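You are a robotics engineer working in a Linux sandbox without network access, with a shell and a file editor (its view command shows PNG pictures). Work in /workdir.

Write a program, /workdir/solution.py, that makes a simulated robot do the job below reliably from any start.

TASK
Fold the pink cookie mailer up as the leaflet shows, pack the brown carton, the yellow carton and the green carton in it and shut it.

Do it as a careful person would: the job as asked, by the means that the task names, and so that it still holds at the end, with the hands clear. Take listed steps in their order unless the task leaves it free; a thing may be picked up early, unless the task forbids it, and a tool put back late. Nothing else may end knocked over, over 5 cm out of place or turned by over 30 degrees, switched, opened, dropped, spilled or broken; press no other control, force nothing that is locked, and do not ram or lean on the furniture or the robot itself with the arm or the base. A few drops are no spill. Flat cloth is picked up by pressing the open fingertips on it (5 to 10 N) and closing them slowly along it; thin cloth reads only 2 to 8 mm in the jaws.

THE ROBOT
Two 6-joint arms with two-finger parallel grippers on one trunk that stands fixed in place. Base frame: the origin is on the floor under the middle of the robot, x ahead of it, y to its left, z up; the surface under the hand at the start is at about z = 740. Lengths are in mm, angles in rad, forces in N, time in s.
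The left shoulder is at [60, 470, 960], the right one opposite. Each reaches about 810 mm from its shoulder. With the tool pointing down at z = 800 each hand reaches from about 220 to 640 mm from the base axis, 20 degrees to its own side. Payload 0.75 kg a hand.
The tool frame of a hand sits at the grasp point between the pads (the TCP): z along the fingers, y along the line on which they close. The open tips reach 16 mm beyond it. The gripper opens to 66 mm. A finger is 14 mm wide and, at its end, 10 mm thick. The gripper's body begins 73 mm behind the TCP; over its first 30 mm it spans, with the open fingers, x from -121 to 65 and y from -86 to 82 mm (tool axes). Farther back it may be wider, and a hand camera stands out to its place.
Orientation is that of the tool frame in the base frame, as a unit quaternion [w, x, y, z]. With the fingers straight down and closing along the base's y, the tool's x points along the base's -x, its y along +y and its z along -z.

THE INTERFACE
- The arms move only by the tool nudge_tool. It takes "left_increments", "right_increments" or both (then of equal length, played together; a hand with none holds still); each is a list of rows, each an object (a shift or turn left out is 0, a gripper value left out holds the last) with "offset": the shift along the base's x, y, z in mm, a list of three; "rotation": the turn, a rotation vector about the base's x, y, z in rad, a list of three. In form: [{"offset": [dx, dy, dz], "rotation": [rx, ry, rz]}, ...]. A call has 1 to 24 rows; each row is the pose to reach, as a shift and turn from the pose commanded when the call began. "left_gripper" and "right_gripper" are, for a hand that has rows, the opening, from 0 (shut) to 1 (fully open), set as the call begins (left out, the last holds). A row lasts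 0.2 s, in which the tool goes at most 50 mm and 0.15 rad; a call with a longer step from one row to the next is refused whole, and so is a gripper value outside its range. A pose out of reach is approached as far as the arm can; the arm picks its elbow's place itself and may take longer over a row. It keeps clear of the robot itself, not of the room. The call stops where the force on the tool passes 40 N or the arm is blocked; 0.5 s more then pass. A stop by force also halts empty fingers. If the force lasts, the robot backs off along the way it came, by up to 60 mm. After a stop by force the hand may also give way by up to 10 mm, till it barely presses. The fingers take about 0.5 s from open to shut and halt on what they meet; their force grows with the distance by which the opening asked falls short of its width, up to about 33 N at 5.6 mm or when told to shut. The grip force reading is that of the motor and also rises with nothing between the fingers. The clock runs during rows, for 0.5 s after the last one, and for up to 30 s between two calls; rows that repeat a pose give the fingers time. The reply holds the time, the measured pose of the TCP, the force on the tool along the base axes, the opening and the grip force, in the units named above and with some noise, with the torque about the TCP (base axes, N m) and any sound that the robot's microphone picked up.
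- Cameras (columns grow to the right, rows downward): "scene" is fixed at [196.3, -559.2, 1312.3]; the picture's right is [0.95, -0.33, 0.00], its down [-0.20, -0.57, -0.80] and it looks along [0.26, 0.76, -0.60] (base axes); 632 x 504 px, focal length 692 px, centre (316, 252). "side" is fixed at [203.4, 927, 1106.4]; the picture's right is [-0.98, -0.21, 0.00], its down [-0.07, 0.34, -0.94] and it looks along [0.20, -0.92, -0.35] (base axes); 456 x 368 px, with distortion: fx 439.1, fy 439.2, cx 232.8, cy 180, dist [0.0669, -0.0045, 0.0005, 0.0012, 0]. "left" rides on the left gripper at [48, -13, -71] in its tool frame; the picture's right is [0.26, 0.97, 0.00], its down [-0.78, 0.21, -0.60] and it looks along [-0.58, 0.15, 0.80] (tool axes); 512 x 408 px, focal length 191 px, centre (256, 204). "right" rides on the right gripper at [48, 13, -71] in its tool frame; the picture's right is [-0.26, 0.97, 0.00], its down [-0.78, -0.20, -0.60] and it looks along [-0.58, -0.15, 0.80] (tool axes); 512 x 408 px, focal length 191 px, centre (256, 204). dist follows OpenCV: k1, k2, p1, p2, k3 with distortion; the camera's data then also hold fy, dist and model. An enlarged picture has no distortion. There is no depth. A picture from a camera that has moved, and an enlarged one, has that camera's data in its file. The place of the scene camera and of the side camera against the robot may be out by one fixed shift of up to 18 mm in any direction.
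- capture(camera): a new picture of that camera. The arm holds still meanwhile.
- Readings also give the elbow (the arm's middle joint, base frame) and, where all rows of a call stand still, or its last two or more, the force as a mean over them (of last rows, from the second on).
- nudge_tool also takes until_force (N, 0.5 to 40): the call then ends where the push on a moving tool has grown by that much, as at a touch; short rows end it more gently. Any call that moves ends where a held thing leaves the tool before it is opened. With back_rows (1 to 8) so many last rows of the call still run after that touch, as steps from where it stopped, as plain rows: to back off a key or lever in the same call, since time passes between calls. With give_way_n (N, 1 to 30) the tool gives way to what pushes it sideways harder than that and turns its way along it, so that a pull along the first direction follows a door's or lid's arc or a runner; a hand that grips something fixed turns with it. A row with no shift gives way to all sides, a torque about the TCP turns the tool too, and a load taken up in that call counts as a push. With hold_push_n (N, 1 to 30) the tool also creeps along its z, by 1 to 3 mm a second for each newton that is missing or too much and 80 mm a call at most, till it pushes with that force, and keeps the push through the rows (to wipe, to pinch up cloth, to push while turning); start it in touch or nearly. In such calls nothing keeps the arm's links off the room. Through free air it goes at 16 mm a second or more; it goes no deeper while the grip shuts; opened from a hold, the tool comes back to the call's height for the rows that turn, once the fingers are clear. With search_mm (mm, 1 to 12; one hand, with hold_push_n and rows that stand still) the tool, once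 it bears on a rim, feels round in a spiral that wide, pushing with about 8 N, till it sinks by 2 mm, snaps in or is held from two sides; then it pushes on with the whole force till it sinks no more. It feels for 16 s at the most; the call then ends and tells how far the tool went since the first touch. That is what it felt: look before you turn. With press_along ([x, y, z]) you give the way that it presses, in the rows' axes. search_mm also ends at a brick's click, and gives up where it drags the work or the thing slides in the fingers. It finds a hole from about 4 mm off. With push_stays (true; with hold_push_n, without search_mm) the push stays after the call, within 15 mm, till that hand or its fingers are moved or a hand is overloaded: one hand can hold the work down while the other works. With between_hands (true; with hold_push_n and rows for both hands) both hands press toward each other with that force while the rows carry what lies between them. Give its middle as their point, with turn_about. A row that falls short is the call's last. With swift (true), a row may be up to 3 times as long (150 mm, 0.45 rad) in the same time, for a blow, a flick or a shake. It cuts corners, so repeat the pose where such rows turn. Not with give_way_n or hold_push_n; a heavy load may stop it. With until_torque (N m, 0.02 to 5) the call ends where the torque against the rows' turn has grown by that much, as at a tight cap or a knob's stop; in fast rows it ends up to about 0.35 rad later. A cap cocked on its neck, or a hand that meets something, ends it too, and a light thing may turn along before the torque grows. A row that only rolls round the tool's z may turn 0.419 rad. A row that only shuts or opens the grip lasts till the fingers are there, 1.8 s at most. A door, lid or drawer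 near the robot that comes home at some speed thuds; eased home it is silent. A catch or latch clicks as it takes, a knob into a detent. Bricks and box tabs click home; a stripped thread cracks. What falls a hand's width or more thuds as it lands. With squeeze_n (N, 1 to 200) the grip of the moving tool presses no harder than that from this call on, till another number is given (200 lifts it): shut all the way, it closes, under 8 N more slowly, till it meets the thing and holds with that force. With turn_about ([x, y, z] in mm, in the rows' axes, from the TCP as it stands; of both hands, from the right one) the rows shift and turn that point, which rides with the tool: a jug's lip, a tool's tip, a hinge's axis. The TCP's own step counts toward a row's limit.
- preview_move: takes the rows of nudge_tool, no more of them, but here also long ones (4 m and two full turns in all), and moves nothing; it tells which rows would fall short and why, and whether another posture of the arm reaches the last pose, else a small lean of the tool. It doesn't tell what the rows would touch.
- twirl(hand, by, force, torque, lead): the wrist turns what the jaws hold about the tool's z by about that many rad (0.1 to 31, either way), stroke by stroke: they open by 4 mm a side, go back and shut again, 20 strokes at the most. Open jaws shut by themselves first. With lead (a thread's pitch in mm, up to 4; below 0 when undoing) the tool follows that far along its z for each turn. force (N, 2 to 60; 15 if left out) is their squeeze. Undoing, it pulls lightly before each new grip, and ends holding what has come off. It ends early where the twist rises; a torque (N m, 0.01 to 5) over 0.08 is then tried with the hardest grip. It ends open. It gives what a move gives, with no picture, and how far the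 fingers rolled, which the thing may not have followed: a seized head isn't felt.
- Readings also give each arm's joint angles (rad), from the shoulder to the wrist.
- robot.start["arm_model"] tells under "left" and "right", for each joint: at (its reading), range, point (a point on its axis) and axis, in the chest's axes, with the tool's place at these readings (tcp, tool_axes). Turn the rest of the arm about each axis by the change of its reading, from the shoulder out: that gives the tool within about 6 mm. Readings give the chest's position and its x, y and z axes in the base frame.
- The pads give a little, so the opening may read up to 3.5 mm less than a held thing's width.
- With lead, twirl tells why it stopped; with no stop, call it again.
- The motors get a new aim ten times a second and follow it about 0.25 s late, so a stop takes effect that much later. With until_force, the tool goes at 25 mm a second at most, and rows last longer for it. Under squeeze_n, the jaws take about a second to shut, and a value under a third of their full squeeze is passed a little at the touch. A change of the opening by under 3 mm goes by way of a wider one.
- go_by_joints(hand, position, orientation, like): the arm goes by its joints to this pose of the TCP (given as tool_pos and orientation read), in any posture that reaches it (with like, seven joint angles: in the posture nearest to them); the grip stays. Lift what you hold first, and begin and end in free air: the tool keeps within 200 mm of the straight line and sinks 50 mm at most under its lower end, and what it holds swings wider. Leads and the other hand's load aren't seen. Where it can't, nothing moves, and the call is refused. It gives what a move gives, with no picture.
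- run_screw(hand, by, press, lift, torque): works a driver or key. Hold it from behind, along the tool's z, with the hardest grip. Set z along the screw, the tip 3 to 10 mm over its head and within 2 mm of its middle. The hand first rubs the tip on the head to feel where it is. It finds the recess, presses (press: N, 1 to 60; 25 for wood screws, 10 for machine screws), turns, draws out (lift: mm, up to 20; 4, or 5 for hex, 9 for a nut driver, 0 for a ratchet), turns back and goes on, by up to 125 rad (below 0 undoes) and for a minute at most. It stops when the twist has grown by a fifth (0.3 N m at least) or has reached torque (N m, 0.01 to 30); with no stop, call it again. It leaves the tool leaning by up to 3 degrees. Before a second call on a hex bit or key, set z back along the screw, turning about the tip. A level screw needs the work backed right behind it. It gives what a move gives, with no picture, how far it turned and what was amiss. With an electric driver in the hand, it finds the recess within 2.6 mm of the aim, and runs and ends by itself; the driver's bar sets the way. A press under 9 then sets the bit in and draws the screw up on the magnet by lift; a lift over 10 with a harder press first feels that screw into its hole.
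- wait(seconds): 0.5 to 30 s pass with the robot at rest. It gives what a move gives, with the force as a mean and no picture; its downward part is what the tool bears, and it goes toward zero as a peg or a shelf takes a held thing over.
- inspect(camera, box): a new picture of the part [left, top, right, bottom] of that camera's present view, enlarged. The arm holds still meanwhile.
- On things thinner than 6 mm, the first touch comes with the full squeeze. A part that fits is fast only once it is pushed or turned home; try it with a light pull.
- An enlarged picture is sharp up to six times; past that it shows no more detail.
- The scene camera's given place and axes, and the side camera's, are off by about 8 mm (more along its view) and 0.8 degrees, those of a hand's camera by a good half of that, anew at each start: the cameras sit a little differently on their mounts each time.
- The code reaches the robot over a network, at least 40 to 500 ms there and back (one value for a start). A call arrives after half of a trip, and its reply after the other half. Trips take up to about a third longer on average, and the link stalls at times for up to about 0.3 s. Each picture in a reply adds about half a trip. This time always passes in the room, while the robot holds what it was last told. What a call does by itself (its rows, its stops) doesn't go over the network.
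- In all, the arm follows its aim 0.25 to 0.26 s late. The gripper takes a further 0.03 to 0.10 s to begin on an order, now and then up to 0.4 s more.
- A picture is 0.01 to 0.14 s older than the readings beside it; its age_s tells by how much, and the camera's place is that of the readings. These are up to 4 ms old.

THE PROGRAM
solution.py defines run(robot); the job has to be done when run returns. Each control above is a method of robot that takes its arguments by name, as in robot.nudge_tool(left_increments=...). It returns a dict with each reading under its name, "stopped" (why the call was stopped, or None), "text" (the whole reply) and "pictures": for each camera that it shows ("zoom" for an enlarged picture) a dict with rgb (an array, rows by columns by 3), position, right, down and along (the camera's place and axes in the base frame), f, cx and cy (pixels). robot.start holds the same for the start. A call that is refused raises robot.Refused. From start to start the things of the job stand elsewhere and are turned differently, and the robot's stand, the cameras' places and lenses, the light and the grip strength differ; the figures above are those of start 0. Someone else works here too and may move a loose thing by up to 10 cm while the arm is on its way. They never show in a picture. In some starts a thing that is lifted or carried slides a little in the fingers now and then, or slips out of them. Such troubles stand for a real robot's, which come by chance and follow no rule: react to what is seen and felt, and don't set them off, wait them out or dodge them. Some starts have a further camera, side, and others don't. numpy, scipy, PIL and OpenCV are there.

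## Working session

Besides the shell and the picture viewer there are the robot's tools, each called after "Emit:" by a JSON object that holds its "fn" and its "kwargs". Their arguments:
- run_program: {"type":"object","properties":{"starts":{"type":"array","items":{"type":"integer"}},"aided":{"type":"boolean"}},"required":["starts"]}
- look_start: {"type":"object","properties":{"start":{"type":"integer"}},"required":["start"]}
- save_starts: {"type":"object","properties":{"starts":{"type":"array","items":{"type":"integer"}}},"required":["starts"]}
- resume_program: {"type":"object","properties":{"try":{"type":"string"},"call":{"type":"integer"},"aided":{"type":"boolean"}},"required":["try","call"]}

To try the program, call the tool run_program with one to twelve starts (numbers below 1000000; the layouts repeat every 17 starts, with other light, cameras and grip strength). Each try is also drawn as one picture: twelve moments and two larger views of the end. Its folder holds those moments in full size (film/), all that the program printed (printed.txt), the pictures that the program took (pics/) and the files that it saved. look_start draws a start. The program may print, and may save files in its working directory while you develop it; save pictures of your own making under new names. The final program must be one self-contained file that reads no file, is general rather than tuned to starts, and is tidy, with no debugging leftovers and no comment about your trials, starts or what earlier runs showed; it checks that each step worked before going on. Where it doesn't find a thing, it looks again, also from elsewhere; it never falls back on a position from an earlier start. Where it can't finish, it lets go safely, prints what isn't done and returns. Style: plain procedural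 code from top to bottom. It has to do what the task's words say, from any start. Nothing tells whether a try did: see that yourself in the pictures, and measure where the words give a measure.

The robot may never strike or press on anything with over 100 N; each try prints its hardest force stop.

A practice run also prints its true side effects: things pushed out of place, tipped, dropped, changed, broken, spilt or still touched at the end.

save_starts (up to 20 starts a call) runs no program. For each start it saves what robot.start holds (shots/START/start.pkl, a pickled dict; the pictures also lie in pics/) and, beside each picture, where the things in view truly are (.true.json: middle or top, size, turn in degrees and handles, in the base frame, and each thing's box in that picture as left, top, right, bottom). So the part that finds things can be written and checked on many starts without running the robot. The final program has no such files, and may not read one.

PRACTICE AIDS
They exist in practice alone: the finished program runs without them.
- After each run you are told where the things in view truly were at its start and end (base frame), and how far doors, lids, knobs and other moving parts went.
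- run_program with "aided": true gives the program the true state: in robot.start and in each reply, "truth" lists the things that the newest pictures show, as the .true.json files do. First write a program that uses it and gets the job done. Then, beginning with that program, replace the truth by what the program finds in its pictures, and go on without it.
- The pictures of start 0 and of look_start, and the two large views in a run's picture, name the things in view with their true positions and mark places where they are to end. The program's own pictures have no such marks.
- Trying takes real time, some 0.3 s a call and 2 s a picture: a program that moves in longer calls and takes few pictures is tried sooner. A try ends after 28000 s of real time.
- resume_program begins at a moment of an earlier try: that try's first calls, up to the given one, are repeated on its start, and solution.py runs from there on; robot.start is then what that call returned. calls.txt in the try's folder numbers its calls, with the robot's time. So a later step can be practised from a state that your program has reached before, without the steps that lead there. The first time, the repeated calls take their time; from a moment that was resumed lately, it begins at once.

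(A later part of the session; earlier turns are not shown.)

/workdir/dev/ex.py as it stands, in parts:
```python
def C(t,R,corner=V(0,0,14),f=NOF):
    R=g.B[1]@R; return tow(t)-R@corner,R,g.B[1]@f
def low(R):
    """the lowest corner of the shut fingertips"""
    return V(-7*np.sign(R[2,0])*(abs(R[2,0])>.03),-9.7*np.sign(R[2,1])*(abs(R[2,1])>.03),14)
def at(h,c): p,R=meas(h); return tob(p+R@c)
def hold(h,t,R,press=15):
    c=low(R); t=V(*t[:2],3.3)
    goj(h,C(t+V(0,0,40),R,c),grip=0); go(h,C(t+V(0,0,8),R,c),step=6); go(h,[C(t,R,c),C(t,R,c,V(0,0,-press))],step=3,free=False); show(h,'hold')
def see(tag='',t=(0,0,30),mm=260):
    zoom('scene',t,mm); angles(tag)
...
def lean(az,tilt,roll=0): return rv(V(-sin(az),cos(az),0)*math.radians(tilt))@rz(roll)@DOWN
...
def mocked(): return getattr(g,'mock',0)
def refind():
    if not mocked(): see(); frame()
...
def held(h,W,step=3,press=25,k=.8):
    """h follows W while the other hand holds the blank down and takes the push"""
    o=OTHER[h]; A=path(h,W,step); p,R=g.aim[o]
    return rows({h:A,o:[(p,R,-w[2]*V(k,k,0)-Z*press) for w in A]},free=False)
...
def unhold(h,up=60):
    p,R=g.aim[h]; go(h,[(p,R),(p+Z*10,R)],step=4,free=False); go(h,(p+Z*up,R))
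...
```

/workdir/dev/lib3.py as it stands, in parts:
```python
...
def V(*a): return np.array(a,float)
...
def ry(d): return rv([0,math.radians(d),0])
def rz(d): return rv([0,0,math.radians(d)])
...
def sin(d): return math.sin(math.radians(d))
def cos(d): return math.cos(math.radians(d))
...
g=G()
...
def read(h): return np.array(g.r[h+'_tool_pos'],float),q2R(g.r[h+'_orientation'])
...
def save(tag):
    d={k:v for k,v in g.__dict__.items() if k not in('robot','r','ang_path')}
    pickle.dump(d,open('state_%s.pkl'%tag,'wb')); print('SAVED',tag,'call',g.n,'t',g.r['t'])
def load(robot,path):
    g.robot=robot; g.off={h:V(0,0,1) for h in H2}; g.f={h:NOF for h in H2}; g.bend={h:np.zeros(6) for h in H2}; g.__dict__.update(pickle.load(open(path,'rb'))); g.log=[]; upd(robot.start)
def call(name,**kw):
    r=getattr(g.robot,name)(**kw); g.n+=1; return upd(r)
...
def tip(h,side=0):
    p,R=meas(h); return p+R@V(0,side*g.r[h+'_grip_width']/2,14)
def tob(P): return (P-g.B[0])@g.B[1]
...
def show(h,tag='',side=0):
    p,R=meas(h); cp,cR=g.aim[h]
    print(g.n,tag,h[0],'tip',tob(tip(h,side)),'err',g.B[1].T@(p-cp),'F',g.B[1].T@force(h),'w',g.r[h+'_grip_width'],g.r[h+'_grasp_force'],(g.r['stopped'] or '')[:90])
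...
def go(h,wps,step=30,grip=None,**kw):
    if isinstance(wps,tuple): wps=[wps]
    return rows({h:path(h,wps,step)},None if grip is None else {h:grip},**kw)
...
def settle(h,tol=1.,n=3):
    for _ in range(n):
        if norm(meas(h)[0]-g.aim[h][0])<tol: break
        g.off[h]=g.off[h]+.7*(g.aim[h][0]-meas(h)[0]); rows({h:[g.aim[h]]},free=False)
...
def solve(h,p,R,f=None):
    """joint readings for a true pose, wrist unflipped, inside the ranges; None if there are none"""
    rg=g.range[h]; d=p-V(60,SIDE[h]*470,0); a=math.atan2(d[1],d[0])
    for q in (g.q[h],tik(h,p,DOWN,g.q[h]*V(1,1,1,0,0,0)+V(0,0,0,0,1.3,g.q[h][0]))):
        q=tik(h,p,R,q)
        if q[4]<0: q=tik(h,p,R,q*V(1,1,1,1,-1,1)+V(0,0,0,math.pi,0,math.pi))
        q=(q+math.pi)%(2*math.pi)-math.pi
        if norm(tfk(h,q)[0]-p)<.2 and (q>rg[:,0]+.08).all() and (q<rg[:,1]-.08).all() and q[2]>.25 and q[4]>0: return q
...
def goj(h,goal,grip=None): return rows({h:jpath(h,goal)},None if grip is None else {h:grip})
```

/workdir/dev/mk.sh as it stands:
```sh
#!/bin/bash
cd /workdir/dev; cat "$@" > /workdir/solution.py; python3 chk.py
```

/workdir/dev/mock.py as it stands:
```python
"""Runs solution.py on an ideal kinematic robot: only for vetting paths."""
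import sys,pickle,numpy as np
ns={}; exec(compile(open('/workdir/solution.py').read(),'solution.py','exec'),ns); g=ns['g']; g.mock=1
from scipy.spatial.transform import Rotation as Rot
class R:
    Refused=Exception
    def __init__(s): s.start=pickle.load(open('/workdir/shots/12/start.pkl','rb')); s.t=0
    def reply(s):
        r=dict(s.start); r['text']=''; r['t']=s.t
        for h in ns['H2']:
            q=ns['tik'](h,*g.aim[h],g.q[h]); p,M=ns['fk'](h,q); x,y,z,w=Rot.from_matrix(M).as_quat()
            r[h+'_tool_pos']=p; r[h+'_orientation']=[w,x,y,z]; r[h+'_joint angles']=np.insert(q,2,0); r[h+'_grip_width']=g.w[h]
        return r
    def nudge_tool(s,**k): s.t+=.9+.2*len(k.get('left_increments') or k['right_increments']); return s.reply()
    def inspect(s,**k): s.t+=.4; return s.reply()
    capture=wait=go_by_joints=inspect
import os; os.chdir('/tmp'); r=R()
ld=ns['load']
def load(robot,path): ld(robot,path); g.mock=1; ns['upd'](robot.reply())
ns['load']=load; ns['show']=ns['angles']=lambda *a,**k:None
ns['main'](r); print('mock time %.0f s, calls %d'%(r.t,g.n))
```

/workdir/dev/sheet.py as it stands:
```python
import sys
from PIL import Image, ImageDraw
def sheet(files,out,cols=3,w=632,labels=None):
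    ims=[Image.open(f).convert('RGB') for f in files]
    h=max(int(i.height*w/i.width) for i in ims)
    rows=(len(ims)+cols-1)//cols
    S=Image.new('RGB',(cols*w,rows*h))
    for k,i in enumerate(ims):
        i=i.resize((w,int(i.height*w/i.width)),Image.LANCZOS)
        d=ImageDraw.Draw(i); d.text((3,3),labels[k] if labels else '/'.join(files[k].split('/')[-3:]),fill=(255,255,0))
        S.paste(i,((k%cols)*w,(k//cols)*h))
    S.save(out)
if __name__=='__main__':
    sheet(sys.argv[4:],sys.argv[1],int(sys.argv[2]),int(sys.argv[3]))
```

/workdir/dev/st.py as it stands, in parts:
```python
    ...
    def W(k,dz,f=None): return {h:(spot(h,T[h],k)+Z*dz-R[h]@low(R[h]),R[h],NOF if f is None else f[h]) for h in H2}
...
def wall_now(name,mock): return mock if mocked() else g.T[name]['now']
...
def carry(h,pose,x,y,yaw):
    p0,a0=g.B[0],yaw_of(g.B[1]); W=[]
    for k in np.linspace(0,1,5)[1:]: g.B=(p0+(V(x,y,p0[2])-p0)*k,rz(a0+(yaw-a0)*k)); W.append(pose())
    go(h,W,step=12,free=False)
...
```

Emit:
{"fn": "resume_program", "kwargs": {"try": "031_start12", "call": 44, "aided": true}}

```text
start 12: the program ran to its end; ended at 435 s after 121 calls; force stops 0; side effects: none; picture: runs/072_start12/film.png
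truly, at the start (base frame, mm): pink cookie mailer middle [359.0, 110.0, 741.0], turned -81.0 degrees; brown carton middle [499.0, -126.0, 754.0], turned -180.0 degrees; pink cookie mailer inside top [363.0, 111.0, 743.0], turned -81.0 degrees; yellow carton middle [381.0, -163.0, 754.0], turned 39.0 degrees; green carton middle [273.0, -218.0, 754.0], turned 24.0 degrees; orange star disc middle [368.0, -436.0, 760.0], turned -90.0 degrees; blue clover disc middle [448.0, -436.0, 760.0], turned -90.0 degrees; pink cookie mailer right inner wall middle [386.0, -74.0, 741.0], turned to -0.0 degrees (shut 90.0, open 0.0); wooden disc rest middle [368.0, -436.0, 749.0], turned -90.0 degrees; yellow flower disc middle [288.0, -436.0, 760.0], turned -90.0 degrees; pink cookie mailer right wall top middle [382.0, -43.0, 741.0], turned to -0.0 degrees (shut 90.0, open 0.0); pink cookie mailer front wall middle [279.0, 99.0, 741.0], turned to 0.0 degrees (shut 90.0, open 0.0); red press knob middle [543.0, -436.0, 754.0], turned -90.0 degrees; pink cookie mailer left front ear middle [264.0, 210.0, 741.0], turned to -0.0 degrees (shut 90.0, open 0.0); pink cookie mailer right outer wall middle [377.0, -11.0, 741.0], turned to -0.0 degrees (shut 90.0, open 0.0); pink cookie mailer right front ear middle [297.0, -12.0, 741.0], turned to -0.0 degrees (shut 90.0, open 0.0)
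truly, at the end (base frame, mm): pink cookie mailer middle [377.0, -21.0, 741.0], turned -76.0 degrees; brown carton middle [525.0, -123.0, 754.0], turned -154.0 degrees; pink cookie mailer inside top [381.0, -20.0, 743.0], turned -76.0 degrees; yellow carton middle [495.0, -186.0, 754.0], turned -2.0 degrees; green carton middle [270.0, -225.0, 754.0], turned 29.0 degrees; pink cookie mailer front wall middle [301.0, -40.0, 753.0], turned to 24.1 degrees (shut 90.0, open 0.0); pink cookie mailer back wall middle [436.0, -7.0, 769.0], turned to 71.6 degrees (shut 90.0, open 0.0); pink cookie mailer lid middle [453.0, -3.0, 846.0], turned to 7.8 degrees (shut 90.0, open 0.0); pink cookie mailer right outer wall middle [406.0, -140.0, 742.0], turned to 0.7 degrees (shut 90.0, open 0.0); pink cookie mailer right front ear middle [329.0, -149.0, 753.0], turned to 0.0 degrees (shut 90.0, open 0.0); pink cookie mailer left inner wall middle [332.0, 160.0, 742.0], turned to 0.4 degrees (shut 90.0, open 0.0); pink cookie mailer right back ear middle [462.0, -116.0, 768.0], turned to 0.2 degrees (shut 90.0, open 0.0); pink cookie mailer left lid wing middle [429.0, 98.0, 846.0], turned to 0.2 degrees (shut 90.0, open 0.0); pink cookie mailer left wall top middle [340.0, 129.0, 742.0], turned to -0.3 degrees (shut 90.0, open 0.0); pink cookie mailer left front ear middle [276.0, 70.0, 753.0], turned to 0.7 degrees (shut 90.0, open 0.0); pink cookie mailer left outer wall middle [347.0, 98.0, 742.0], turned to 0.6 degrees (shut 90.0, open 0.0)
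truly, parts that move: pink cookie mailer right inner wall turns from 90 (shut) to 0 (open) degrees: -0 at the start, -0 to 0.4 on the way, 0.2 at the end; pink cookie mailer right wall top turns from 90 (shut) to 0 (open) degrees: -0 at the start, -0.4 to -0 on the way, -0.2 at the end; pink cookie mailer front wall turns from 90 (shut) to 0 (open) degrees: 0 at the start, -22.4 to 114.5 on the way, 24.1 at the end; pink cookie mailer left front ear turns from 90 (shut) to 0 (open) degrees: -0 at the start, -5.4 to 0.7 on the way, 0.7 at the end; pink cookie mailer right outer wall turns from 90 (shut) to 0 (open) degrees: -0 at the start, -2.1 to 0.8 on the way, 0.7 at the end; pink cookie mailer right front ear turns from 90 (shut) to 0 (open) degrees: -0 at the start, -0 to -0 on the way, 0 at the end; pink cookie mailer left inner wall turns from 90 (shut) to 0 (open) degrees: -0 at the start, -0 to 0.8 on the way, 0.4 at the end; pink cookie mailer left wall top turns from 90 (shut) to 0 (open) degrees: -0 at the start, -0.7 to 0.6 on the way, -0.3 at the end
.9] [ 6.1  0.1 15.6]
79  ANG fw=22 [310.0, 169.0, 741.0] 24.0 0
lifted 45 [-91.7 -61.2  32.8] [-16.2  -9.7   5.3] [ 3.3  3.1 16.8]
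81  ANG fw=43 [311.0, 169.0, 741.0] 24.0 0
lifted 65 [-76.  -60.9  44.8] [-12.5  -7.9   4.6] [ 0.9  5.7 14.3]
83  ANG fw=62 [311.0, 169.0, 741.0] 24.0 0
over [-33.6 -60.3  36.7] [-11.8  -3.2   2.6] [ 8.6  0.2 15.9]
85  ANG fw=114 [311.0, 168.0, 741.0] 25.0 0
87  ANG fw=59 [311.0, 169.0, 741.0] 25.0 0
91  ANG fw=59 [313.0, 168.0, 742.0] 25.0 0
SAVED front call 91 t 209.5
99 pinched r tip [-57.4 -58.5  39. ] err [ 2.8  3.4 10.6] F [5.3 4.6 0.4] w 2.3 32.9 
104 turned ANG fw=103 [283.0, 38.0, 742.0] -12.0 0
107 hold l tip [89.2 63.3  6. ] err [-1.   0.1 -3. ] F [ 2.7 -2.1 17. ] w 0.0 25.9 
110 rear 90 ANG bw=81 fw=28 [325.0, 25.0, 792.0] -10.0 81
110  r tip [ 51.2 -58.2 136.8] err [-6.9  3.7  6.4] F [-8.3 -0.1 15.4] w 2.7 32.8 
115 rear 126 ANG bw=81? fw=-13 [355.0, 16.0, 780.0] -13.0 132
115  r tip [129.4 -60.4 111.6] err [5.  1.4 3.1] F [-1.5 -4.5  5.1] w 2.8 33.3 
117 rear 140 ANG bw=81? fw=-16 lid=8 [359.0, 15.0, 778.0] -13.0 147
117  r tip [149.1 -61.4  92.8] err [2.1 0.5 4.3] F [-2.6 -5.5  9.4] w 2.5 33.2 
119 rear 150 ANG bw=81? fw=-19 lid=18 rbe=-5 [366.0, 14.0, 779.0] -14.0 159
119  r tip [164.3 -61.1  80.8] err [4.1 0.7 9.5] F [-1.9 -6.5 12.2] w 2.6 32.7 
121 waited ANG bw=81? fw=-22 lid=20 rbe=-6 [367.0, 14.0, 779.0] -14.0 162
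123 down 60 ANG bw=75 fw=31 lid=20? [292.0, 36.0, 791.0] -14.0 75
127  ANG bw=72 fw=90 lid=8 [368.0, 31.0, 742.0] 1.0 0
130  ANG bw=72? fw=37 lid=8? [391.0, 25.0, 741.0] 1.0 0
SAVED back call 130 t 312.3
133 hold l tip [ -2.9 165.2   5. ] err [-1.7  1.3 -2.3] F [ 5.3 -3.6 20.2] w 0.0 25.3 
137 over ANG bw=74 fw=24 lid=8? [406.0, 30.0, 742.0] 6.0 0
137  r tip [ -9.7 -61.6  21.6] err [ 5.1 -6.4 -5.7] F [-2.2 -2.7  0.8] w 0.2 23.0 
141 front ANG bw=74? fw=24 lid=8 [405.0, 29.0, 742.0] 6.0 0
144  ANG bw=74? fw=24 lid=8 [406.0, 28.0, 742.0] 6.0 0
SAVED over call 144 t 372.7
151 pinched r tip [-51.9 -54.3  27.7] err [-0.5  0.7 -0.3] F [ 3.9  5.1 -1.9] w 0.0 25.8 
155 ear in ANG bw=72 fw=24 lbe=-3 lid=8 [376.0, -21.0, 743.0] 14.0 1
155  l tip [29.5 70.2 30.1] err [ 4.  -0.6  3.8] F [-3.3  3.9  3.1] w 0.0 25.5 
158 ear out ANG bw=72 fw=24 lid=8 [376.0, -22.0, 741.0] 15.0 0
162 ear in ANG bw=72 fw=24 lid=8 [376.0, -22.0, 741.0] 14.0 0
162  l tip [-29.8  67.9  22.5] err [-4.4 -3.1  0.3] F [-3.2  3.3  1.3] w 0.0 26.1 
165 ear out ANG bw=72 fw=24 lid=8 [377.0, -21.0, 741.0] 14.0 0
SAVED ears call 165 t 434.1
```

```bash
cd /workdir/dev; cat > st2.py <<'EOF'
def ori(h,fw,out,roll): return ry(fw)@lean(90*SIDE[h],out,roll*SIDE[h])
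def table_at(x,xs,rows_): return [np.interp(x,xs,c) for c in zip(*rows_)]
def unpinch(h,back=0):
    if back: go(h,[reared(0,-12)],step=8,free=False)
    go(h,[g.aim[h]],grip=50,free=False); p,R=g.aim[h]; go(h,(p-R[:,2]*60,R))
def front_up2():
    h,o='right','left'; v=-55; g.what='front'; R=rz(8)@ori(h,-4,33,-90); c=V(low(R)[0],33*np.sign(-R[0,1]),14)
    def pad(u,z,fu=0,fz=0): return C(V(u,v,z),R,c,V(fu,0,fz))
    goj(h,pad(-120,70),grip=66)
    hold(o,V(33,12,0),ori(o,20,24,90),21); refind(); e=-108.8
    go(h,pad(e-7,7),step=7); go(h,pad(e-6,3),step=2); settle(h)
    go(h,[pad(e-6,1),pad(e-6,1,0,-5)],step=2,free=False)
    held(h,[pad(e,1,3,-6),pad(e+1,1,8,-8),pad(e+1,1,8,-20)],4,21)
    def edge(b): return pad(-51.4-56.4*cos(b),57.4*sin(b),np.interp(b,[0,30,65],[9,7,4]),np.interp(b,[0,20,65],[1,2,-2]))
    held(h,[edge(b) for b in np.linspace(0,65,14)],6,21); print('lifted',at(h,c))
    held(h,[pad(-66,46,4,-3),pad(-55,38,6,-2),pad(-37,35,8,-3)],6,21); see('',(-50,0,30),150); g.ang={'front':90}
    g.grip=27; p,R,_=reared(0,0); held(h,[(p+g.B[1]@V(28,0,0),R)],8,21); go(h,(p,R,-Z*2),step=9,grip=0,free=False); show(h,'pinched')
    unhold(o,80); goj(o,(V(350,330,900),ori(o,0,0,0))); seat(h); refind()
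def seat(h):
    p,R=g.aim[h]; go(h,[(p,R,-Z*6)],free=False); g.grip=tob(tip(h))[2]-1.35; print('grip',g.grip)
def reared(theta,pitch,v=-62,push=0,turn=0):
    G=ry(pitch); Q=ry(theta)
    return C(V(51.4,0,1.35)+Q@V(-102.8,0,0)+G@V(0,v,g.grip),G@ori('right',0,22,-90),f=Q@V(push,0,turn))
def back_up2(top=132):
    h,o='right','left'; g.what='back'
    go(h,reared(0,0),free=False); carry(h,lambda:reared(0,0),320,70,0); go(h,reared(0,14),free=False); carry(h,lambda:reared(0,14),286,30,-14); see('turned')
    hold(o,V(96,72,0),ori(o,14,25,0),20)
    pitch=lambda b:np.interp(b,[0,90,135],[14,15,38])
    held(h,[reared(b,pitch(b),push=np.interp(b,[0,70,90],[2,3,12]),turn=min(3.5,b/12)) for b in np.linspace(0,90,16)[1:]],8,20,0); see('rear 90',(50,0,60),200); show(h)
    unhold(o,20); go(o,C(V(130,220,120),ori(o,0,15,0)))
    go(h,[reared(b,pitch(b),push=np.interp(b,[90,132],[12,7]),turn=4.5) for b in np.linspace(90,top,8)[1:]],step=8,free=False); show(h)
    call('wait',seconds=30); see('waited',(50,0,60),200)
    go(h,[reared(b,pitch(b),push=np.interp(b,[60,90,110,132],[0,6,8,7])) for b in np.linspace(top,50,12)[1:]],step=12,free=False)
    carry(h,lambda:reared(45,10),340,25,-7); go(h,[reared(b,b/5) for b in (35,20,10,0)],step=12,free=False)
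    g.ang={'front':90,'back':68}; carry(h,lambda:reared(0,0),375,20,0)
    go(h,[reared(0,k)[:2]+(-Z*4,) for k in (10,20,28)],step=8,free=False); see('front over'); go(h,[reared(0,15)],step=8,free=False)
def front_over(h,top=158,b0=55):
    """the other hand holds the side panel"""
    s=SIDE[h]; g.what='over'; c=V(0,0,14); Rf=lambda b:ori(h,np.interp(b,[70,top],[0,-8]),10,-165)
    def pad(b,r,f=0): return C(V(-51.4-r*cos(b)-8*sin(b)**2,s*30,1.3+r*sin(b)-2*cos(b)),Rf(b),c,V(sin(b),0,cos(b))*f)
    goj(h,C(V(-115,s*30,85),Rf(0),c),grip=0); go(h,C(V(-113,s*30,22),Rf(0),c),step=12)
    g.ang_path=lambda k:{'front':50+(top-50)*k}
    held(h,[pad(b,np.interp(b,[40,70,110,top],[45,36,42,46]),max(0,b-60)/90*7) for b in np.linspace(35,top,16)],8,22); see('over',(-30,0,30),160); show(h); call('wait',seconds=30)
    g.ang_path=lambda k:{'front':top+(88-top)*k}
    held(h,[pad(b,48,max(0,b-85)/65*7) for b in np.linspace(top,70,6)],12,22); p,R=g.aim[h]; go(h,(p+Z*60,R)); see('front',(-30,0,30),160)
def ear(h,k,wall=88,over=145,wait=5):
    """k=-1 front, +1 back"""
    s=SIDE[h]; g.what='ear'; name=('fear' if k<0 else 'bear')+h[0].upper(); c=V(0,0,14); W=[]
    for b in np.linspace(-35,over,13):
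        w=wall if k<0 else wall+np.interp(b,[0,40,90,145],[0,6,0,-12]); up=V(k*cos(w),0,sin(w)); n=V(-k*sin(w),0,cos(w))
        e=V(0,s,0)*cos(b)+n*sin(b); m=n*cos(b)-V(0,s,0)*sin(b)
        R=ori(h,0,20,-165) if k<0 else ori(h,np.interp(b,[0,60],[10,-5]),50,-70)
        W.append(C(V(k*51.4,s*90,1.3)+up*(20 if k<0 else np.interp(b,[0,50],[30,17]))+e*np.interp(b,[25,60],[35,31])-m*11,R,c,m*np.clip(b/50,0,3)))
    p,R,_=W[0]; goj(h,(p+g.B[1]@V(0,s*60,70),R),grip=0); go(h,[(p+g.B[1]@V(0,s*40,12),R),W[0]],step=15)
    g.ang_path=lambda t:{name:max(0,-35+(over+35)*t)}
    go(h,W,step=9,free=False); see('ear in',(0,60*s,30),150); show(h); call('wait',seconds=wait)
    g.ang[name]=75; p,R,_=W[6]
    go(h,[w[:2] for w in W[-2:5:-2]]+[(p+g.B[1]@V(0,s*45,25),R),(p+g.B[1]@V(0,s*70,70),R)],step=14,free=False); see('ear out',(0,60*s,30),150)
def pinch_front2(h):
    g.what='pinch'; s=SIDE[h]; p,R,_=C(V(-53,s*55,28),ori(h,0,20,90)); goj(h,(p-R[:,2]*60,R),grip=50); go(h,(p,R),step=12); settle(h); go(h,[(p,R,-Z*2)],grip=0,free=False); show(h,'pinched')
def away(h): p,R=g.aim[h]; go(h,(p+g.B[1]@V(0,SIDE[h]*90,40),R))
EOF
cat > e.py <<'EOF'
def main(robot):
    load(robot,'/workdir/runs/072_start12/state_slid.pkl'); g.leaf=583
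    front_up2(); save('front'); g.leaf=560
    back_up2(); unpinch('right',1); g.ang['front']=60; refind(); save('back')
    hold('left',V(0,125,0),ori('left',0,15,-150),22); front_over('right'); unhold('left',70); refind(); save('over')
    pinch_front2('right'); ear('left',1,68); ear('left',-1); unpinch('right'); away('right'); refind(); save('ears1')
    pinch_front2('left'); ear('right',1,68); ear('right',-1); unpinch('left'); away('left'); refind(); save('ears2')
EOF
./mk.sh lib3.py model.py vis1.py cal2.py coll.py ex.py st.py st2.py e.py; python3 mock.py 2>&1 | grep -E 'VET|REACH|mock|Err' | grep -v -E 'stand [0-9-]+@[0-9/]+$' | sed -E 's/ .:(tip|finger)-(front|fear.) [-0-9@/]+//g' | awk 'NF>3'; grep SAVED ../runs/072_start12/printed.txt | head -1
```

```text
   VET 73 back r:rail-stand -0@7/8
   VET 74 back r:rail-stand 8@0/3
   VET 75 back r:rail-stand 4@7/8
   VET 80 back r:cam-stand 6@0/30
   VET 91 back r:rail-stand 7@8/9
   VET 93 back r:rail-lid -2@5/6 r:plate-lid -2@5/6 r:rail-bearR 2@5/6 r:rail-wingR -2@5/6 r:plate-wingR -2@5/6
   REACH 96 back right 4 5 [1.04, 0.55, 1.84, 0.09, 0.3, -0.81]
   REACH 97 back right 0 1 [1.04, 0.55, 1.84, 0.09, 0.3, -0.81]
   REACH 98 back right 0 2 [1.04, 0.46, 1.89, 0.08, 0.34, -0.8]
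   VET 118 ear l:finger-bearL 0@3/22 l:tip-bearL -1@21/22 l:rail-wingL 2@21/22
   VET 121 ear l:tip-bearL -6@2/14 l:finger-bearL -6@1/14
   VET 140 ear r:finger-bearR 0@3/22 r:tip-bearR -2@21/22 r:rail-wingR 2@21/22
   VET 143 ear r:tip-bearR -5@2/14 r:finger-bearR -7@1/14
mock time 230 s, calls 155
SAVED slid call 54 t 146.8
```

```bash
cd /workdir/dev; sed -i 's/if back: go(h,\[reared(0,-12)\]/if back: go(h,[reared(0,0)]/' st2.py; ./mk.sh lib3.py model.py vis1.py cal2.py coll.py ex.py st.py st2.py e.py
```

```text
(no output)
```

Emit:
{"fn": "resume_program", "kwargs": {"try": "072_start12", "call": 54, "aided": true}}

```text
start 12: the program ran to its end; ended at 415 s after 95 calls; force stops 0; side effects: none; picture: runs/073_start12/film.png
truly, at the start (base frame, mm): pink cookie mailer middle [359.0, 110.0, 741.0], turned -81.0 degrees; brown carton middle [499.0, -126.0, 754.0], turned -180.0 degrees; pink cookie mailer inside top [363.0, 111.0, 743.0], turned -81.0 degrees; yellow carton middle [381.0, -163.0, 754.0], turned 39.0 degrees; green carton middle [273.0, -218.0, 754.0], turned 24.0 degrees; orange star disc middle [368.0, -436.0, 760.0], turned -90.0 degrees; blue clover disc middle [448.0, -436.0, 760.0], turned -90.0 degrees; pink cookie mailer right inner wall middle [386.0, -74.0, 741.0], turned to -0.0 degrees (shut 90.0, open 0.0); wooden disc rest middle [368.0, -436.0, 749.0], turned -90.0 degrees; yellow flower disc middle [288.0, -436.0, 760.0], turned -90.0 degrees; pink cookie mailer right wall top middle [382.0, -43.0, 741.0], turned to -0.0 degrees (shut 90.0, open 0.0); pink cookie mailer front wall middle [279.0, 99.0, 741.0], turned to 0.0 degrees (shut 90.0, open 0.0); red press knob middle [543.0,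 -436.0, 754.0], turned -90.0 degrees; pink cookie mailer left front ear middle [264.0, 210.0, 741.0], turned to -0.0 degrees (shut 90.0, open 0.0); pink cookie mailer right outer wall middle [377.0, -11.0, 741.0], turned to -0.0 degrees (shut 90.0, open 0.0); pink cookie mailer right front ear middle [297.0, -12.0, 741.0], turned to -0.0 degrees (shut 90.0, open 0.0)
truly, at the end (base frame, mm): pink cookie mailer middle [305.0, 156.0, 742.0], turned -66.0 degrees; brown carton middle [499.0, -126.0, 754.0], turned -180.0 degrees; pink cookie mailer inside top [308.0, 158.0, 743.0], turned -66.0 degrees; yellow carton middle [381.0, -163.0, 754.0], turned 39.0 degrees; green carton middle [273.0, -218.0, 754.0], turned 24.0 degrees; pink cookie mailer left wall top middle [242.0, 298.0, 742.0], turned to 0.5 degrees (shut 90.0, open 0.0); pink cookie mailer left outer wall middle [255.0, 268.0, 742.0], turned to 0.2 degrees (shut 90.0, open 0.0); pink cookie mailer left inner wall middle [229.0, 327.0, 742.0], turned to -0.0 degrees (shut 90.0, open 0.0); pink cookie mailer left front ear middle [187.0, 227.0, 748.0], turned to 0.3 degrees (shut 90.0, open 0.0); pink cookie mailer right front ear middle [279.0, 22.0, 747.0], turned to -0.9 degrees (shut 90.0, open 0.0); pink cookie mailer right inner wall middle [380.0, -14.0, 742.0], turned to 0.2 degrees (shut 90.0, open 0.0); pink cookie mailer left back ear middle [331.0, 291.0, 742.0], turned to 0.3 degrees (shut 90.0, open 0.0); pink cookie mailer right wall top middle [368.0, 15.0, 742.0], turned to -0.1 degrees (shut 90.0, open 0.0); pink cookie mailer right outer wall middle [354.0, 44.0, 742.0], turned to 0.0 degrees (shut 90.0, open 0.0); pink cookie mailer front wall middle [232.0, 124.0, 748.0], turned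 to 12.4 degrees (shut 90.0, open 0.0); pink cookie mailer right back ear middle [423.0, 86.0, 742.0], turned to 0.1 degrees (shut 90.0, open 0.0)
truly, parts that move: pink cookie mailer right inner wall turns from 90 (shut) to 0 (open) degrees: -0 at the start, -0 to 0.4 on the way, 0.2 at the end; pink cookie mailer right wall top turns from 90 (shut) to 0 (open) degrees: -0 at the start, -0.3 to -0 on the way, -0.1 at the end; pink cookie mailer front wall turns from 90 (shut) to 0 (open) degrees: 0 at the start, 0 to 16.1 on the way, 12.4 at the end; pink cookie mailer left front ear turns from 90 (shut) to 0 (open) degrees: -0 at the start, -0 to 0.3 on the way, 0.3 at the end; pink cookie mailer right outer wall turns from 90 (shut) to 0 (open) degrees: -0 at the start, -0 to 0.1 on the way, 0 at the end; pink cookie mailer right front ear turns from 90 (shut) to 0 (open) degrees: -0 at the start, -1.2 to -0 on the way, -0.9 at the end; pink cookie mailer left inner wall turns from 90 (shut) to 0 (open) degrees: -0 at the start, -0 to -0 on the way, -0 at the end; pink cookie mailer left wall top turns from 90 (shut) to 0 (open) degrees: -0 at the start, -0 to 0.6 on the way, 0.5 at the end
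m can: row 5 (row 5: the arm would meet the robot's body; short by 3.0 mm and 0.0 rad)
   > left hand out of reach, approached as far as the arm can: row 2 (row 2: the arm would meet the robot's body; short by 6.0 mm and 0.0 rad)
105 hold l tip [ -1.6 115.6  22.8] err [-0.5  2.  16.4] F [ 1.  -1.5  1.1] w 0.4 26.0 
109 over ANG fw=12 [305.0, 157.0, 742.0] 24.0 0
109  r tip [ -7.4 -39.9   7.4] err [  2.6  -9.6 -12.9] F [-6.9 -6.7  1.2] w 0.0 25.6 
113 front ANG fw=12 [305.0, 156.0, 742.0] 24.0 0
116  ANG fw=12 [305.0, 156.0, 742.0] 24.0 0
SAVED over call 116 t 337.1
123 pinched r tip [-53.  -57.7  24.3] err [ 0.  -2.6 -3.7] F [2.2 1.9 1.4] w 0.0 25.4 
127 ear in ANG fw=12 [305.0, 156.0, 742.0] 24.0 0
127  l tip [49.  61.9 56.2] err [ 9.8 -9.2 25.9] F [-1.1  2.8  1.5] w 0.4 25.1 
130 ear out ANG fw=12 [305.0, 156.0, 742.0] 24.0 0
   > left hand out of reach, approached as far as the arm can: row 7 (row 7: the arm would meet the robot's body; short by 3.0 mm and 0.052 rad)
   > left hand out of reach, approached as far as the arm can: row 1 (row 1: the arm would meet the robot's body; short by 21.0 mm and 0.035 rad)
134 ear in ANG fw=12 [305.0, 156.0, 742.0] 24.0 0
134  l tip [  6.8 148.4 102.8] err [35.3 78.6 79.7] F [-1.9  3.1  1.2] w 0.4 25.8 
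137 ear out ANG fw=12 [305.0, 156.0, 742.0] 24.0 0
141  ANG fw=12 [305.0, 156.0, 742.0] 24.0 0
SAVED ears1 call 141 t 398.4
   > left hand out of reach, approached as far as the arm can: row 11 (row 11: joint 6 at its end (1 is at the shoulder); short by 4.0 mm and 0.105 rad)
   > left hand out of reach, approached as far as the arm can: row 5 (row 5: joint 6 at its end (1 is at the shoulder); short by 11.0 mm and 0.0 rad)
   > left hand out of reach, approached as far as the arm can: row 1 (row 1: joint 6 at its end (1 is at the shoulder); short by 26.0 mm and 0.017 rad)
   > left hand out of reach, approached as far as the arm can: row 1 (row 1: joint 6 at its end (1 is at the shoulder); short by 23.0 mm and 0.017 rad)
   > left hand out of reach, approached as far as the arm can: row 1 (row 1: joint 6 at its end (1 is at the shoulder); short by 37.0 mm and 0.017 rad)
148 pinched l tip [-10.7 147.  103.8] err [41.3 89.8 76.4] F [-0.  -0.6  2.5] w 0.2 25.9 
ABORT out of reach right [467.3  17.1 838.8]
148  l tip [-10.7 147.  103.8] err [41.3 89.8 76.4] F [-0.  -0.6  2.5] w 0.2 25.9 
148  r tip [ -52.9 -166.1  126.5] err [ 0.2 -0.6  2.1] F [ 2.6  1.8 -1.4] w 49.8 0.0 
149 abort ANG fw=12 [305.0, 156.0, 742.0] 24.0 0
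```

```bash
cd /workdir; head -12 runs/073_start12/printed.txt | cut -c1-200; python3 dev/sheet.py v/a.png 3 520 $(ls runs/073_start12/pics/*.png | head -3); sed -n '50,70p' runs/073_start12/calls.txt
```

```text
58 hold l tip [24.7  7.5  6.4] err [-0.2  1.8 -2.9] F [ 2.8 -6.1 14.1] w 0.4 25.4 
59  ANG  [311.0, 169.0, 741.0] 22.0 0
lifted [-67.5 -62.5  49.4]
66  ANG fw=16 [309.0, 169.0, 741.0] 24.0 0
68 pinched r tip [-52.5 -63.7  25.6] err [-1.1 -1.7 -2.7] F [ 8.   6.5 -1.6] w 0.0 26.0 
grip 15.124961052703634
74  ANG fw=16 [312.0, 168.0, 741.0] 24.0 0
SAVED front call 74 t 191.8
79 turned ANG fw=12 [306.0, 156.0, 742.0] 24.0 0
82 hold l tip [89.  63.8  6.1] err [-1.2  0.5 -2.9] F [ 4.7 -2.7 15.7] w 0.4 25.7 
85 rear 90 ANG fw=12 [305.0, 157.0, 742.0] 24.0 0
85  r tip [ 61.4 -73.  103.6] err [  6.1 -10.6 -15. ] F [-3.3 -5.1  0.2] w 0.0 25.2 
50 140.5 s nudge_tool
51 141.8 s nudge_tool
52 144.5 s nudge_tool
53 146.0 s nudge_tool
54 146.4 s inspect
55 151.4 s nudge_tool
56 155.4 s nudge_tool
57 157.6 s nudge_tool
58 160.0 s nudge_tool
59 160.3 s inspect
60 163.4 s nudge_tool
61 164.9 s nudge_tool
62 166.4 s nudge_tool
63 169.0 s nudge_tool
64 173.2 s nudge_tool
65 175.9 s nudge_tool
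66 176.3 s inspect
67 178.4 s nudge_tool
68 180.0 s nudge_tool
69 182.2 s nudge_tool
70 183.8 s nudge_tool
```

View /workdir/v/a.png

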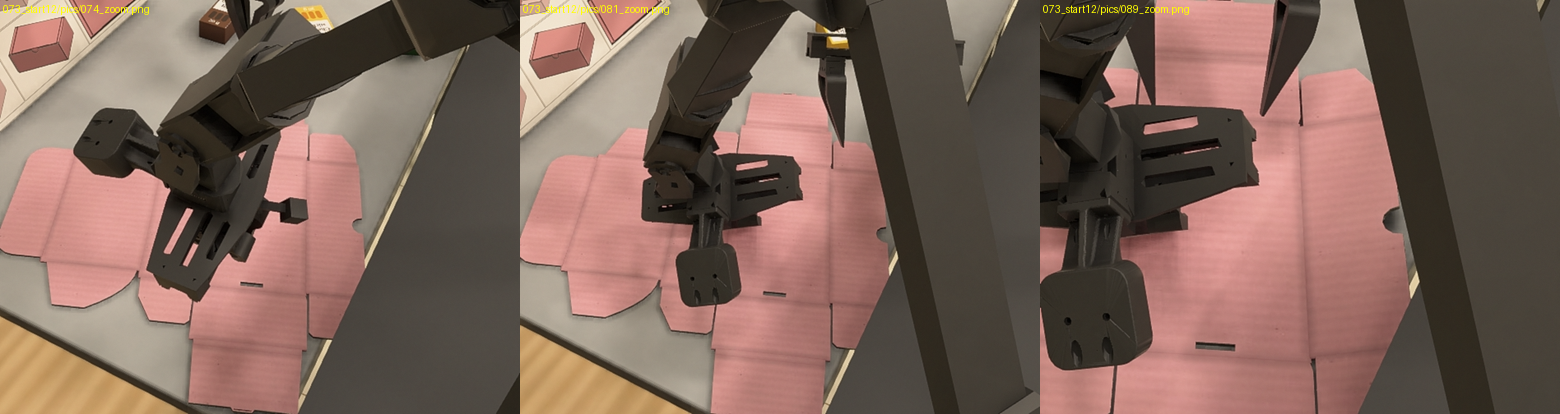

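```bash
cd /workdir/dev; python3 - <<'EOF'
s=open('st2.py').read()
i=s.index('def front_up2'); j=s.index('def seat')
s=s[:i]+'''def need(ok,why):
    if not ok and not mocked(): raise SystemError(why)
def gripped(h): return 1.2<g.r[h+'_grip_width']<4.5
def front_up2():
    h,o='right','left'; v=-55; g.what='front'; R=rz(8)@ori(h,-4,33,-90); c=V(low(R)[0],33*np.sign(-R[0,1]),14)
    def pad(u,z,fu=0,fz=0): return C(V(u,v,z),R,c,V(fu,0,fz))
    goj(h,pad(-120,70),grip=66)
    hold(o,V(33,12,0),ori(o,20,24,90),21)
    for k in range(7):
        refind(); b0=wall_now('front wall',(0,65)[min(k,1)])
        if b0>52: break
        e=-51.4-57.4*cos(b0); gap=min(57.4*sin(b0),14); z0=57.4*sin(b0)-gap
        go(h,pad(e-7,z0+7),step=7); go(h,pad(e-6,z0+3),step=2); settle(h)
        if b0<5:
            go(h,[pad(e-6,1),pad(e-6,1,0,-5)],step=2,free=False)
            held(h,[pad(e,1,3,-6),pad(e+1,1,8,-8),pad(e+1,1,8,-20)],4,21)
        else: held(h,[pad(e-3,z0+2),pad(e+1,z0+2,7,-2)],4,21)
        gap=max(gap-2,0)
        def edge(b): return pad(-51.4-56.4*cos(b),57.4*sin(b)-gap,np.interp(b,[0,30,65],[9,7,4]),np.interp(b,[0,20,65],[1,2,-2]))
        held(h,[edge(b) for b in np.linspace(b0,65,14)],6,21); print('lifted',at(h,c))
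        held(h,[pad(-66,46-gap/2,4,-3),pad(-55,38,6,-2),pad(-37,35,8,-3)],6,21); see('',(-50,0,30),150)
        g.ang={'front':65}; held(h,[pad(-60,38),pad(-100,38),pad(-116,36)],12,21)
    need(b0>52,'front wall'); g.ang={'front':90}
    g.grip=27; p,R,_=reared(0,0); held(h,[(p+g.B[1]@V(-15,0,0),R),(p+g.B[1]@V(28,0,0),R)],8,21); go(h,(p,R,-Z*2),step=9,grip=0,free=False); show(h,'pinched')
    need(gripped(h),'pinch'); unhold(o,80); goj(o,(V(350,330,900),ori(o,0,0,0))); seat(h); refind()
'''+s[j:]
s=s.replace("show(h,'pinched')\ndef away","show(h,'pinched'); need(gripped(h),'pinch')\ndef away")
open('st2.py','w').write(s)
s=open('e.py').read().replace("hold('left',V(0,125,0),ori('left',0,15,-150),22)","hold('left',V(0,125,0),ori('left',0,12,-160),22)")
open('e.py','w').write(s)
EOF
./mk.sh lib3.py model.py vis1.py cal2.py coll.py ex.py st.py st2.py e.py; python3 mock.py 2>&1 | grep -E 'REACH|mock|Err'
```

```text
mock time 235 s, calls 156
```

Emit:
{"fn": "resume_program", "kwargs": {"try": "072_start12", "call": 54, "aided": true}}

```text
start 12: the program ran to its end; ended at 177 s after 14 calls; force stops 1, the hardest at 40 N; side effects: order box is still touched; picture: runs/074_start12/film.png
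truly, at the start (base frame, mm): pink cookie mailer middle [359.0, 110.0, 741.0], turned -81.0 degrees; brown carton middle [499.0, -126.0, 754.0], turned -180.0 degrees; pink cookie mailer inside top [363.0, 111.0, 743.0], turned -81.0 degrees; yellow carton middle [381.0, -163.0, 754.0], turned 39.0 degrees; green carton middle [273.0, -218.0, 754.0], turned 24.0 degrees; orange star disc middle [368.0, -436.0, 760.0], turned -90.0 degrees; blue clover disc middle [448.0, -436.0, 760.0], turned -90.0 degrees; pink cookie mailer right inner wall middle [386.0, -74.0, 741.0], turned to -0.0 degrees (shut 90.0, open 0.0); wooden disc rest middle [368.0, -436.0, 749.0], turned -90.0 degrees; yellow flower disc middle [288.0, -436.0, 760.0], turned -90.0 degrees; pink cookie mailer right wall top middle [382.0, -43.0, 741.0], turned to -0.0 degrees (shut 90.0, open 0.0); pink cookie mailer front wall middle [279.0, 99.0, 741.0], turned to 0.0 degrees (shut 90.0, open 0.0); red press knob middle [543.0, -436.0, 754.0], turned -90.0 degrees; pink cookie mailer left front ear middle [264.0, 210.0, 741.0], turned to -0.0 degrees (shut 90.0, open 0.0); pink cookie mailer right outer wall middle [377.0, -11.0, 741.0], turned to -0.0 degrees (shut 90.0, open 0.0); pink cookie mailer right front ear middle [297.0, -12.0, 741.0], turned to -0.0 degrees (shut 90.0, open 0.0)
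truly, at the end (base frame, mm): pink cookie mailer middle [315.0, 169.0, 741.0], turned -66.0 degrees; brown carton middle [499.0, -126.0, 754.0], turned -180.0 degrees; pink cookie mailer inside top [318.0, 171.0, 743.0], turned -66.0 degrees; yellow carton middle [381.0, -163.0, 754.0], turned 39.0 degrees; green carton middle [273.0, -218.0, 754.0], turned 24.0 degrees; pink cookie mailer back wall middle [388.0, 202.0, 742.0], turned to 0.1 degrees (shut 90.0, open 0.0); pink cookie mailer front wall middle [242.0, 136.0, 746.0], turned to 9.1 degrees (shut 90.0, open 0.0); pink cookie mailer right front ear middle [289.0, 34.0, 746.0], turned to 0.0 degrees (shut 90.0, open 0.0); pink cookie mailer right outer wall middle [365.0, 57.0, 742.0], turned to 0.1 degrees (shut 90.0, open 0.0); pink cookie mailer left back ear middle [340.0, 304.0, 742.0], turned to 0.3 degrees (shut 90.0, open 0.0); pink cookie mailer left outer wall middle [264.0, 280.0, 742.0], turned to 0.2 degrees (shut 90.0, open 0.0); pink cookie mailer right wall top middle [379.0, 28.0, 742.0], turned to -0.2 degrees (shut 90.0, open 0.0); pink cookie mailer lid middle [460.0, 235.0, 742.0], turned to -0.1 degrees (shut 90.0, open 0.0); pink cookie mailer right back ear middle [433.0, 99.0, 742.0], turned to 0.2 degrees (shut 90.0, open 0.0); pink cookie mailer left front ear middle [196.0, 239.0, 746.0], turned to 0.1 degrees (shut 90.0, open 0.0); pink cookie mailer left wall top middle [250.0, 310.0, 742.0], turned to 0.5 degrees (shut 90.0, open 0.0)
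truly, parts that move: pink cookie mailer right inner wall turns from 90 (shut) to 0 (open) degrees: -0 at the start, -0 to 0.2 on the way, 0.2 at the end; pink cookie mailer right wall top turns from 90 (shut) to 0 (open) degrees: -0 at the start, -0.2 to -0 on the way, -0.2 at the end; pink cookie mailer front wall turns from 90 (shut) to 0 (open) degrees: 0 at the start, 0 to 9.1 on the way, 9.1 at the end; pink cookie mailer left front ear turns from 90 (shut) to 0 (open) degrees: -0 at the start, -0 to 0.1 on the way, 0.1 at the end; pink cookie mailer right outer wall turns from 90 (shut) to 0 (open) degrees: -0 at the start, -0 to 0.1 on the way, 0.1 at the end; pink cookie mailer right front ear turns from 90 (shut) to 0 (open) degrees: -0 at the start, -0 to -0 on the way, 0 at the end; pink cookie mailer left outer wall turns from 90 (shut) to 0 (open) degrees: 0 at the start, 0 to 0.2 on the way, 0.2 at the end; pink cookie mailer left wall top turns from 90 (shut) to 0 (open) degrees: 0.6 at the start, 0.5 to 0.6 on the way, 0.5 at the end
58 hold l tip [24.4  7.4  7.1] err [-0.4  1.8 -2.2] F [ 1.3 -5.2 14.2] w 0.4 25.5 
59  ANG  [311.0, 170.0, 741.0] 22.0 0
   > stopped in row 15 (left hand): the force on the tool passed its limit at 40 N (the readings are from after the stop); the commanded pose is now the measured one
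ABORT stopped in row 15 (left hand): the force on the tool passed its limit at 40 N (the readings are from after the stop); the commanded pose is now the measured one
67  l tip [23.4  4.1  9. ] err [0. 0. 0.] F [-1.   0.7  0.5] w 0.4 0.1 stopped in row 15 (left hand): the force on the tool passed its limit at 40 N (the reading
67  r tip [-60.4 -51.2  39. ] err [0. 0. 0.] F [3.7 3.  0.2] w 65.8 0.1 stopped in row 15 (left hand): the force on the tool passed its limit at 40 N (the reading
68 abort ANG fw=9 [315.0, 169.0, 741.0] 24.0 0
```

```bash
cd /workdir; ls runs/074_start12/film; python3 dev/sheet.py v/a.png 3 520 $(ls runs/074_start12/film/* | tail -5) $(ls runs/074_start12/pics/*.png | tail -1); cd dev; cat > m2.py <<'EOF'
src=open('mock.py').read().replace("ns['main'](r);","""
R0=R.nudge_tool; st={'p':None}
def nt(s,**k):
    if 57<g.n<66 and 'left_increments' in k:
        p0,M0=st['p']; out=[]
        for row in k['left_increments']:
            q=ns['ik']('left',p0+row['offset'],ns['rv'](row['rotation'])@M0,g.q['left']); J=ns['fk']('left',g.q['left'],True)[2]
            f=np.linalg.solve(J.T,(q-g.q['left']-ns['slack']('left',q)[0])/ns['GIVE']); out.append('%.0f,%.0f,%.0f'%tuple(f[:3]))
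        print(g.n,' '.join(out))
    st['p']=g.cmd['left']; return R0(s,**k)
R.nudge_tool=nt
ns['main'](r);""")
exec(src)
EOF
python3 m2.py | grep -E '^[0-9]'
```

```text
00_146s.png
01_146s.png
02_156s.png
03_156s.png
04_156s.png
05_165s.png
06_165s.png
07_177s.png
08_177s.png
09_177s.png
10_177s.png
11_177s.png
61 -1,-1,-34 -1,-1,-34 -1,-1,-33 -3,-2,-33 -5,-3,-33 -5,-3,-33 -5,-3,-33 -5,-3,-33
62 -5,-3,-33 -5,-3,-33 -6,-3,-33 -5,-3,-32 -4,-3,-32 -3,-3,-31 -2,-3,-30 -1,-3,-29 -1,-3,-29 0,-4,-28 1,-4,-27 2,-4,-25 3,-5,-24 4,-5,-22 3,-4,-21 3,-3,-20
63 3,-3,-20 3,-3,-20 1,-4,-21 -1,-4,-23 -2,-3,-24 -3,-3,-25 -4,-2,-27 -5,-2,-28 -7,-2,-30
65 -1,-2,-24 1,-2,-15 -0,1,-8 -0,1,-8 -0,1,-8 -0,1,-8 -0,1,-8 -0,1,-8 -0,1,-8
```

View /workdir/v/a.png

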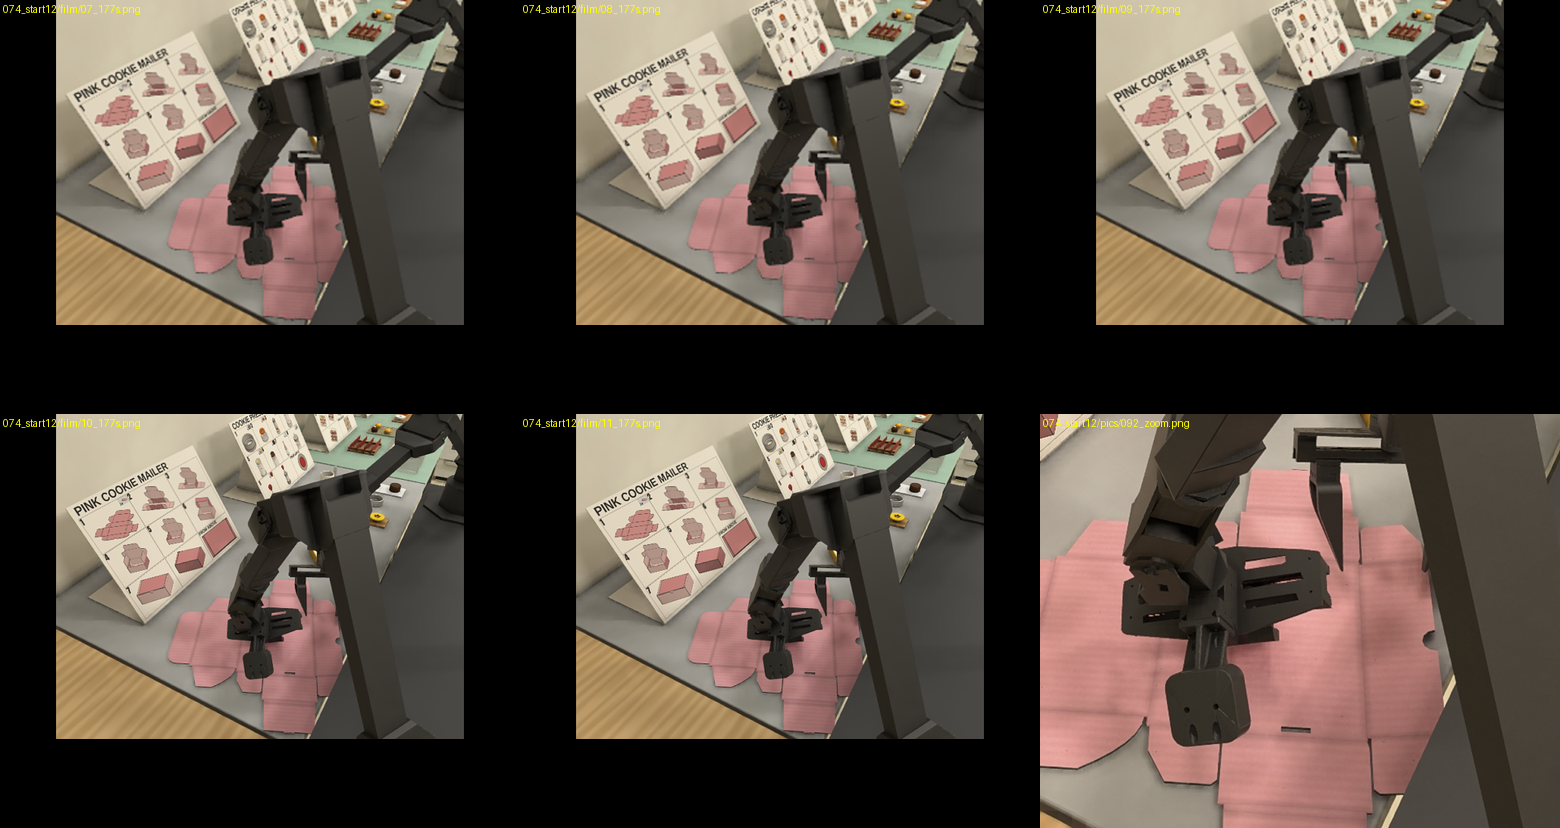

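```bash
cd /workdir/dev; python3 - <<'EOF'
s=open('st2.py').read()
i=s.index('def front_up2'); j=s.index('def seat')
t=s[i:j].replace(',21)',',16)')
s=s[:i]+t+s[j:]
s=s.replace("ori(o,14,25,0),20)","ori(o,14,25,0),18)").replace("],8,20,0)","],8,18,0)").replace(",8,22)",",8,18)").replace(",12,22)",",12,18)")
open('st2.py','w').write(s)
s=open('e.py').read().replace("-160),22)","-160),18)")
open('e.py','w').write(s)
EOF
./mk.sh lib3.py model.py vis1.py cal2.py coll.py ex.py st.py st2.py e.py
```

```text
(no output)
```

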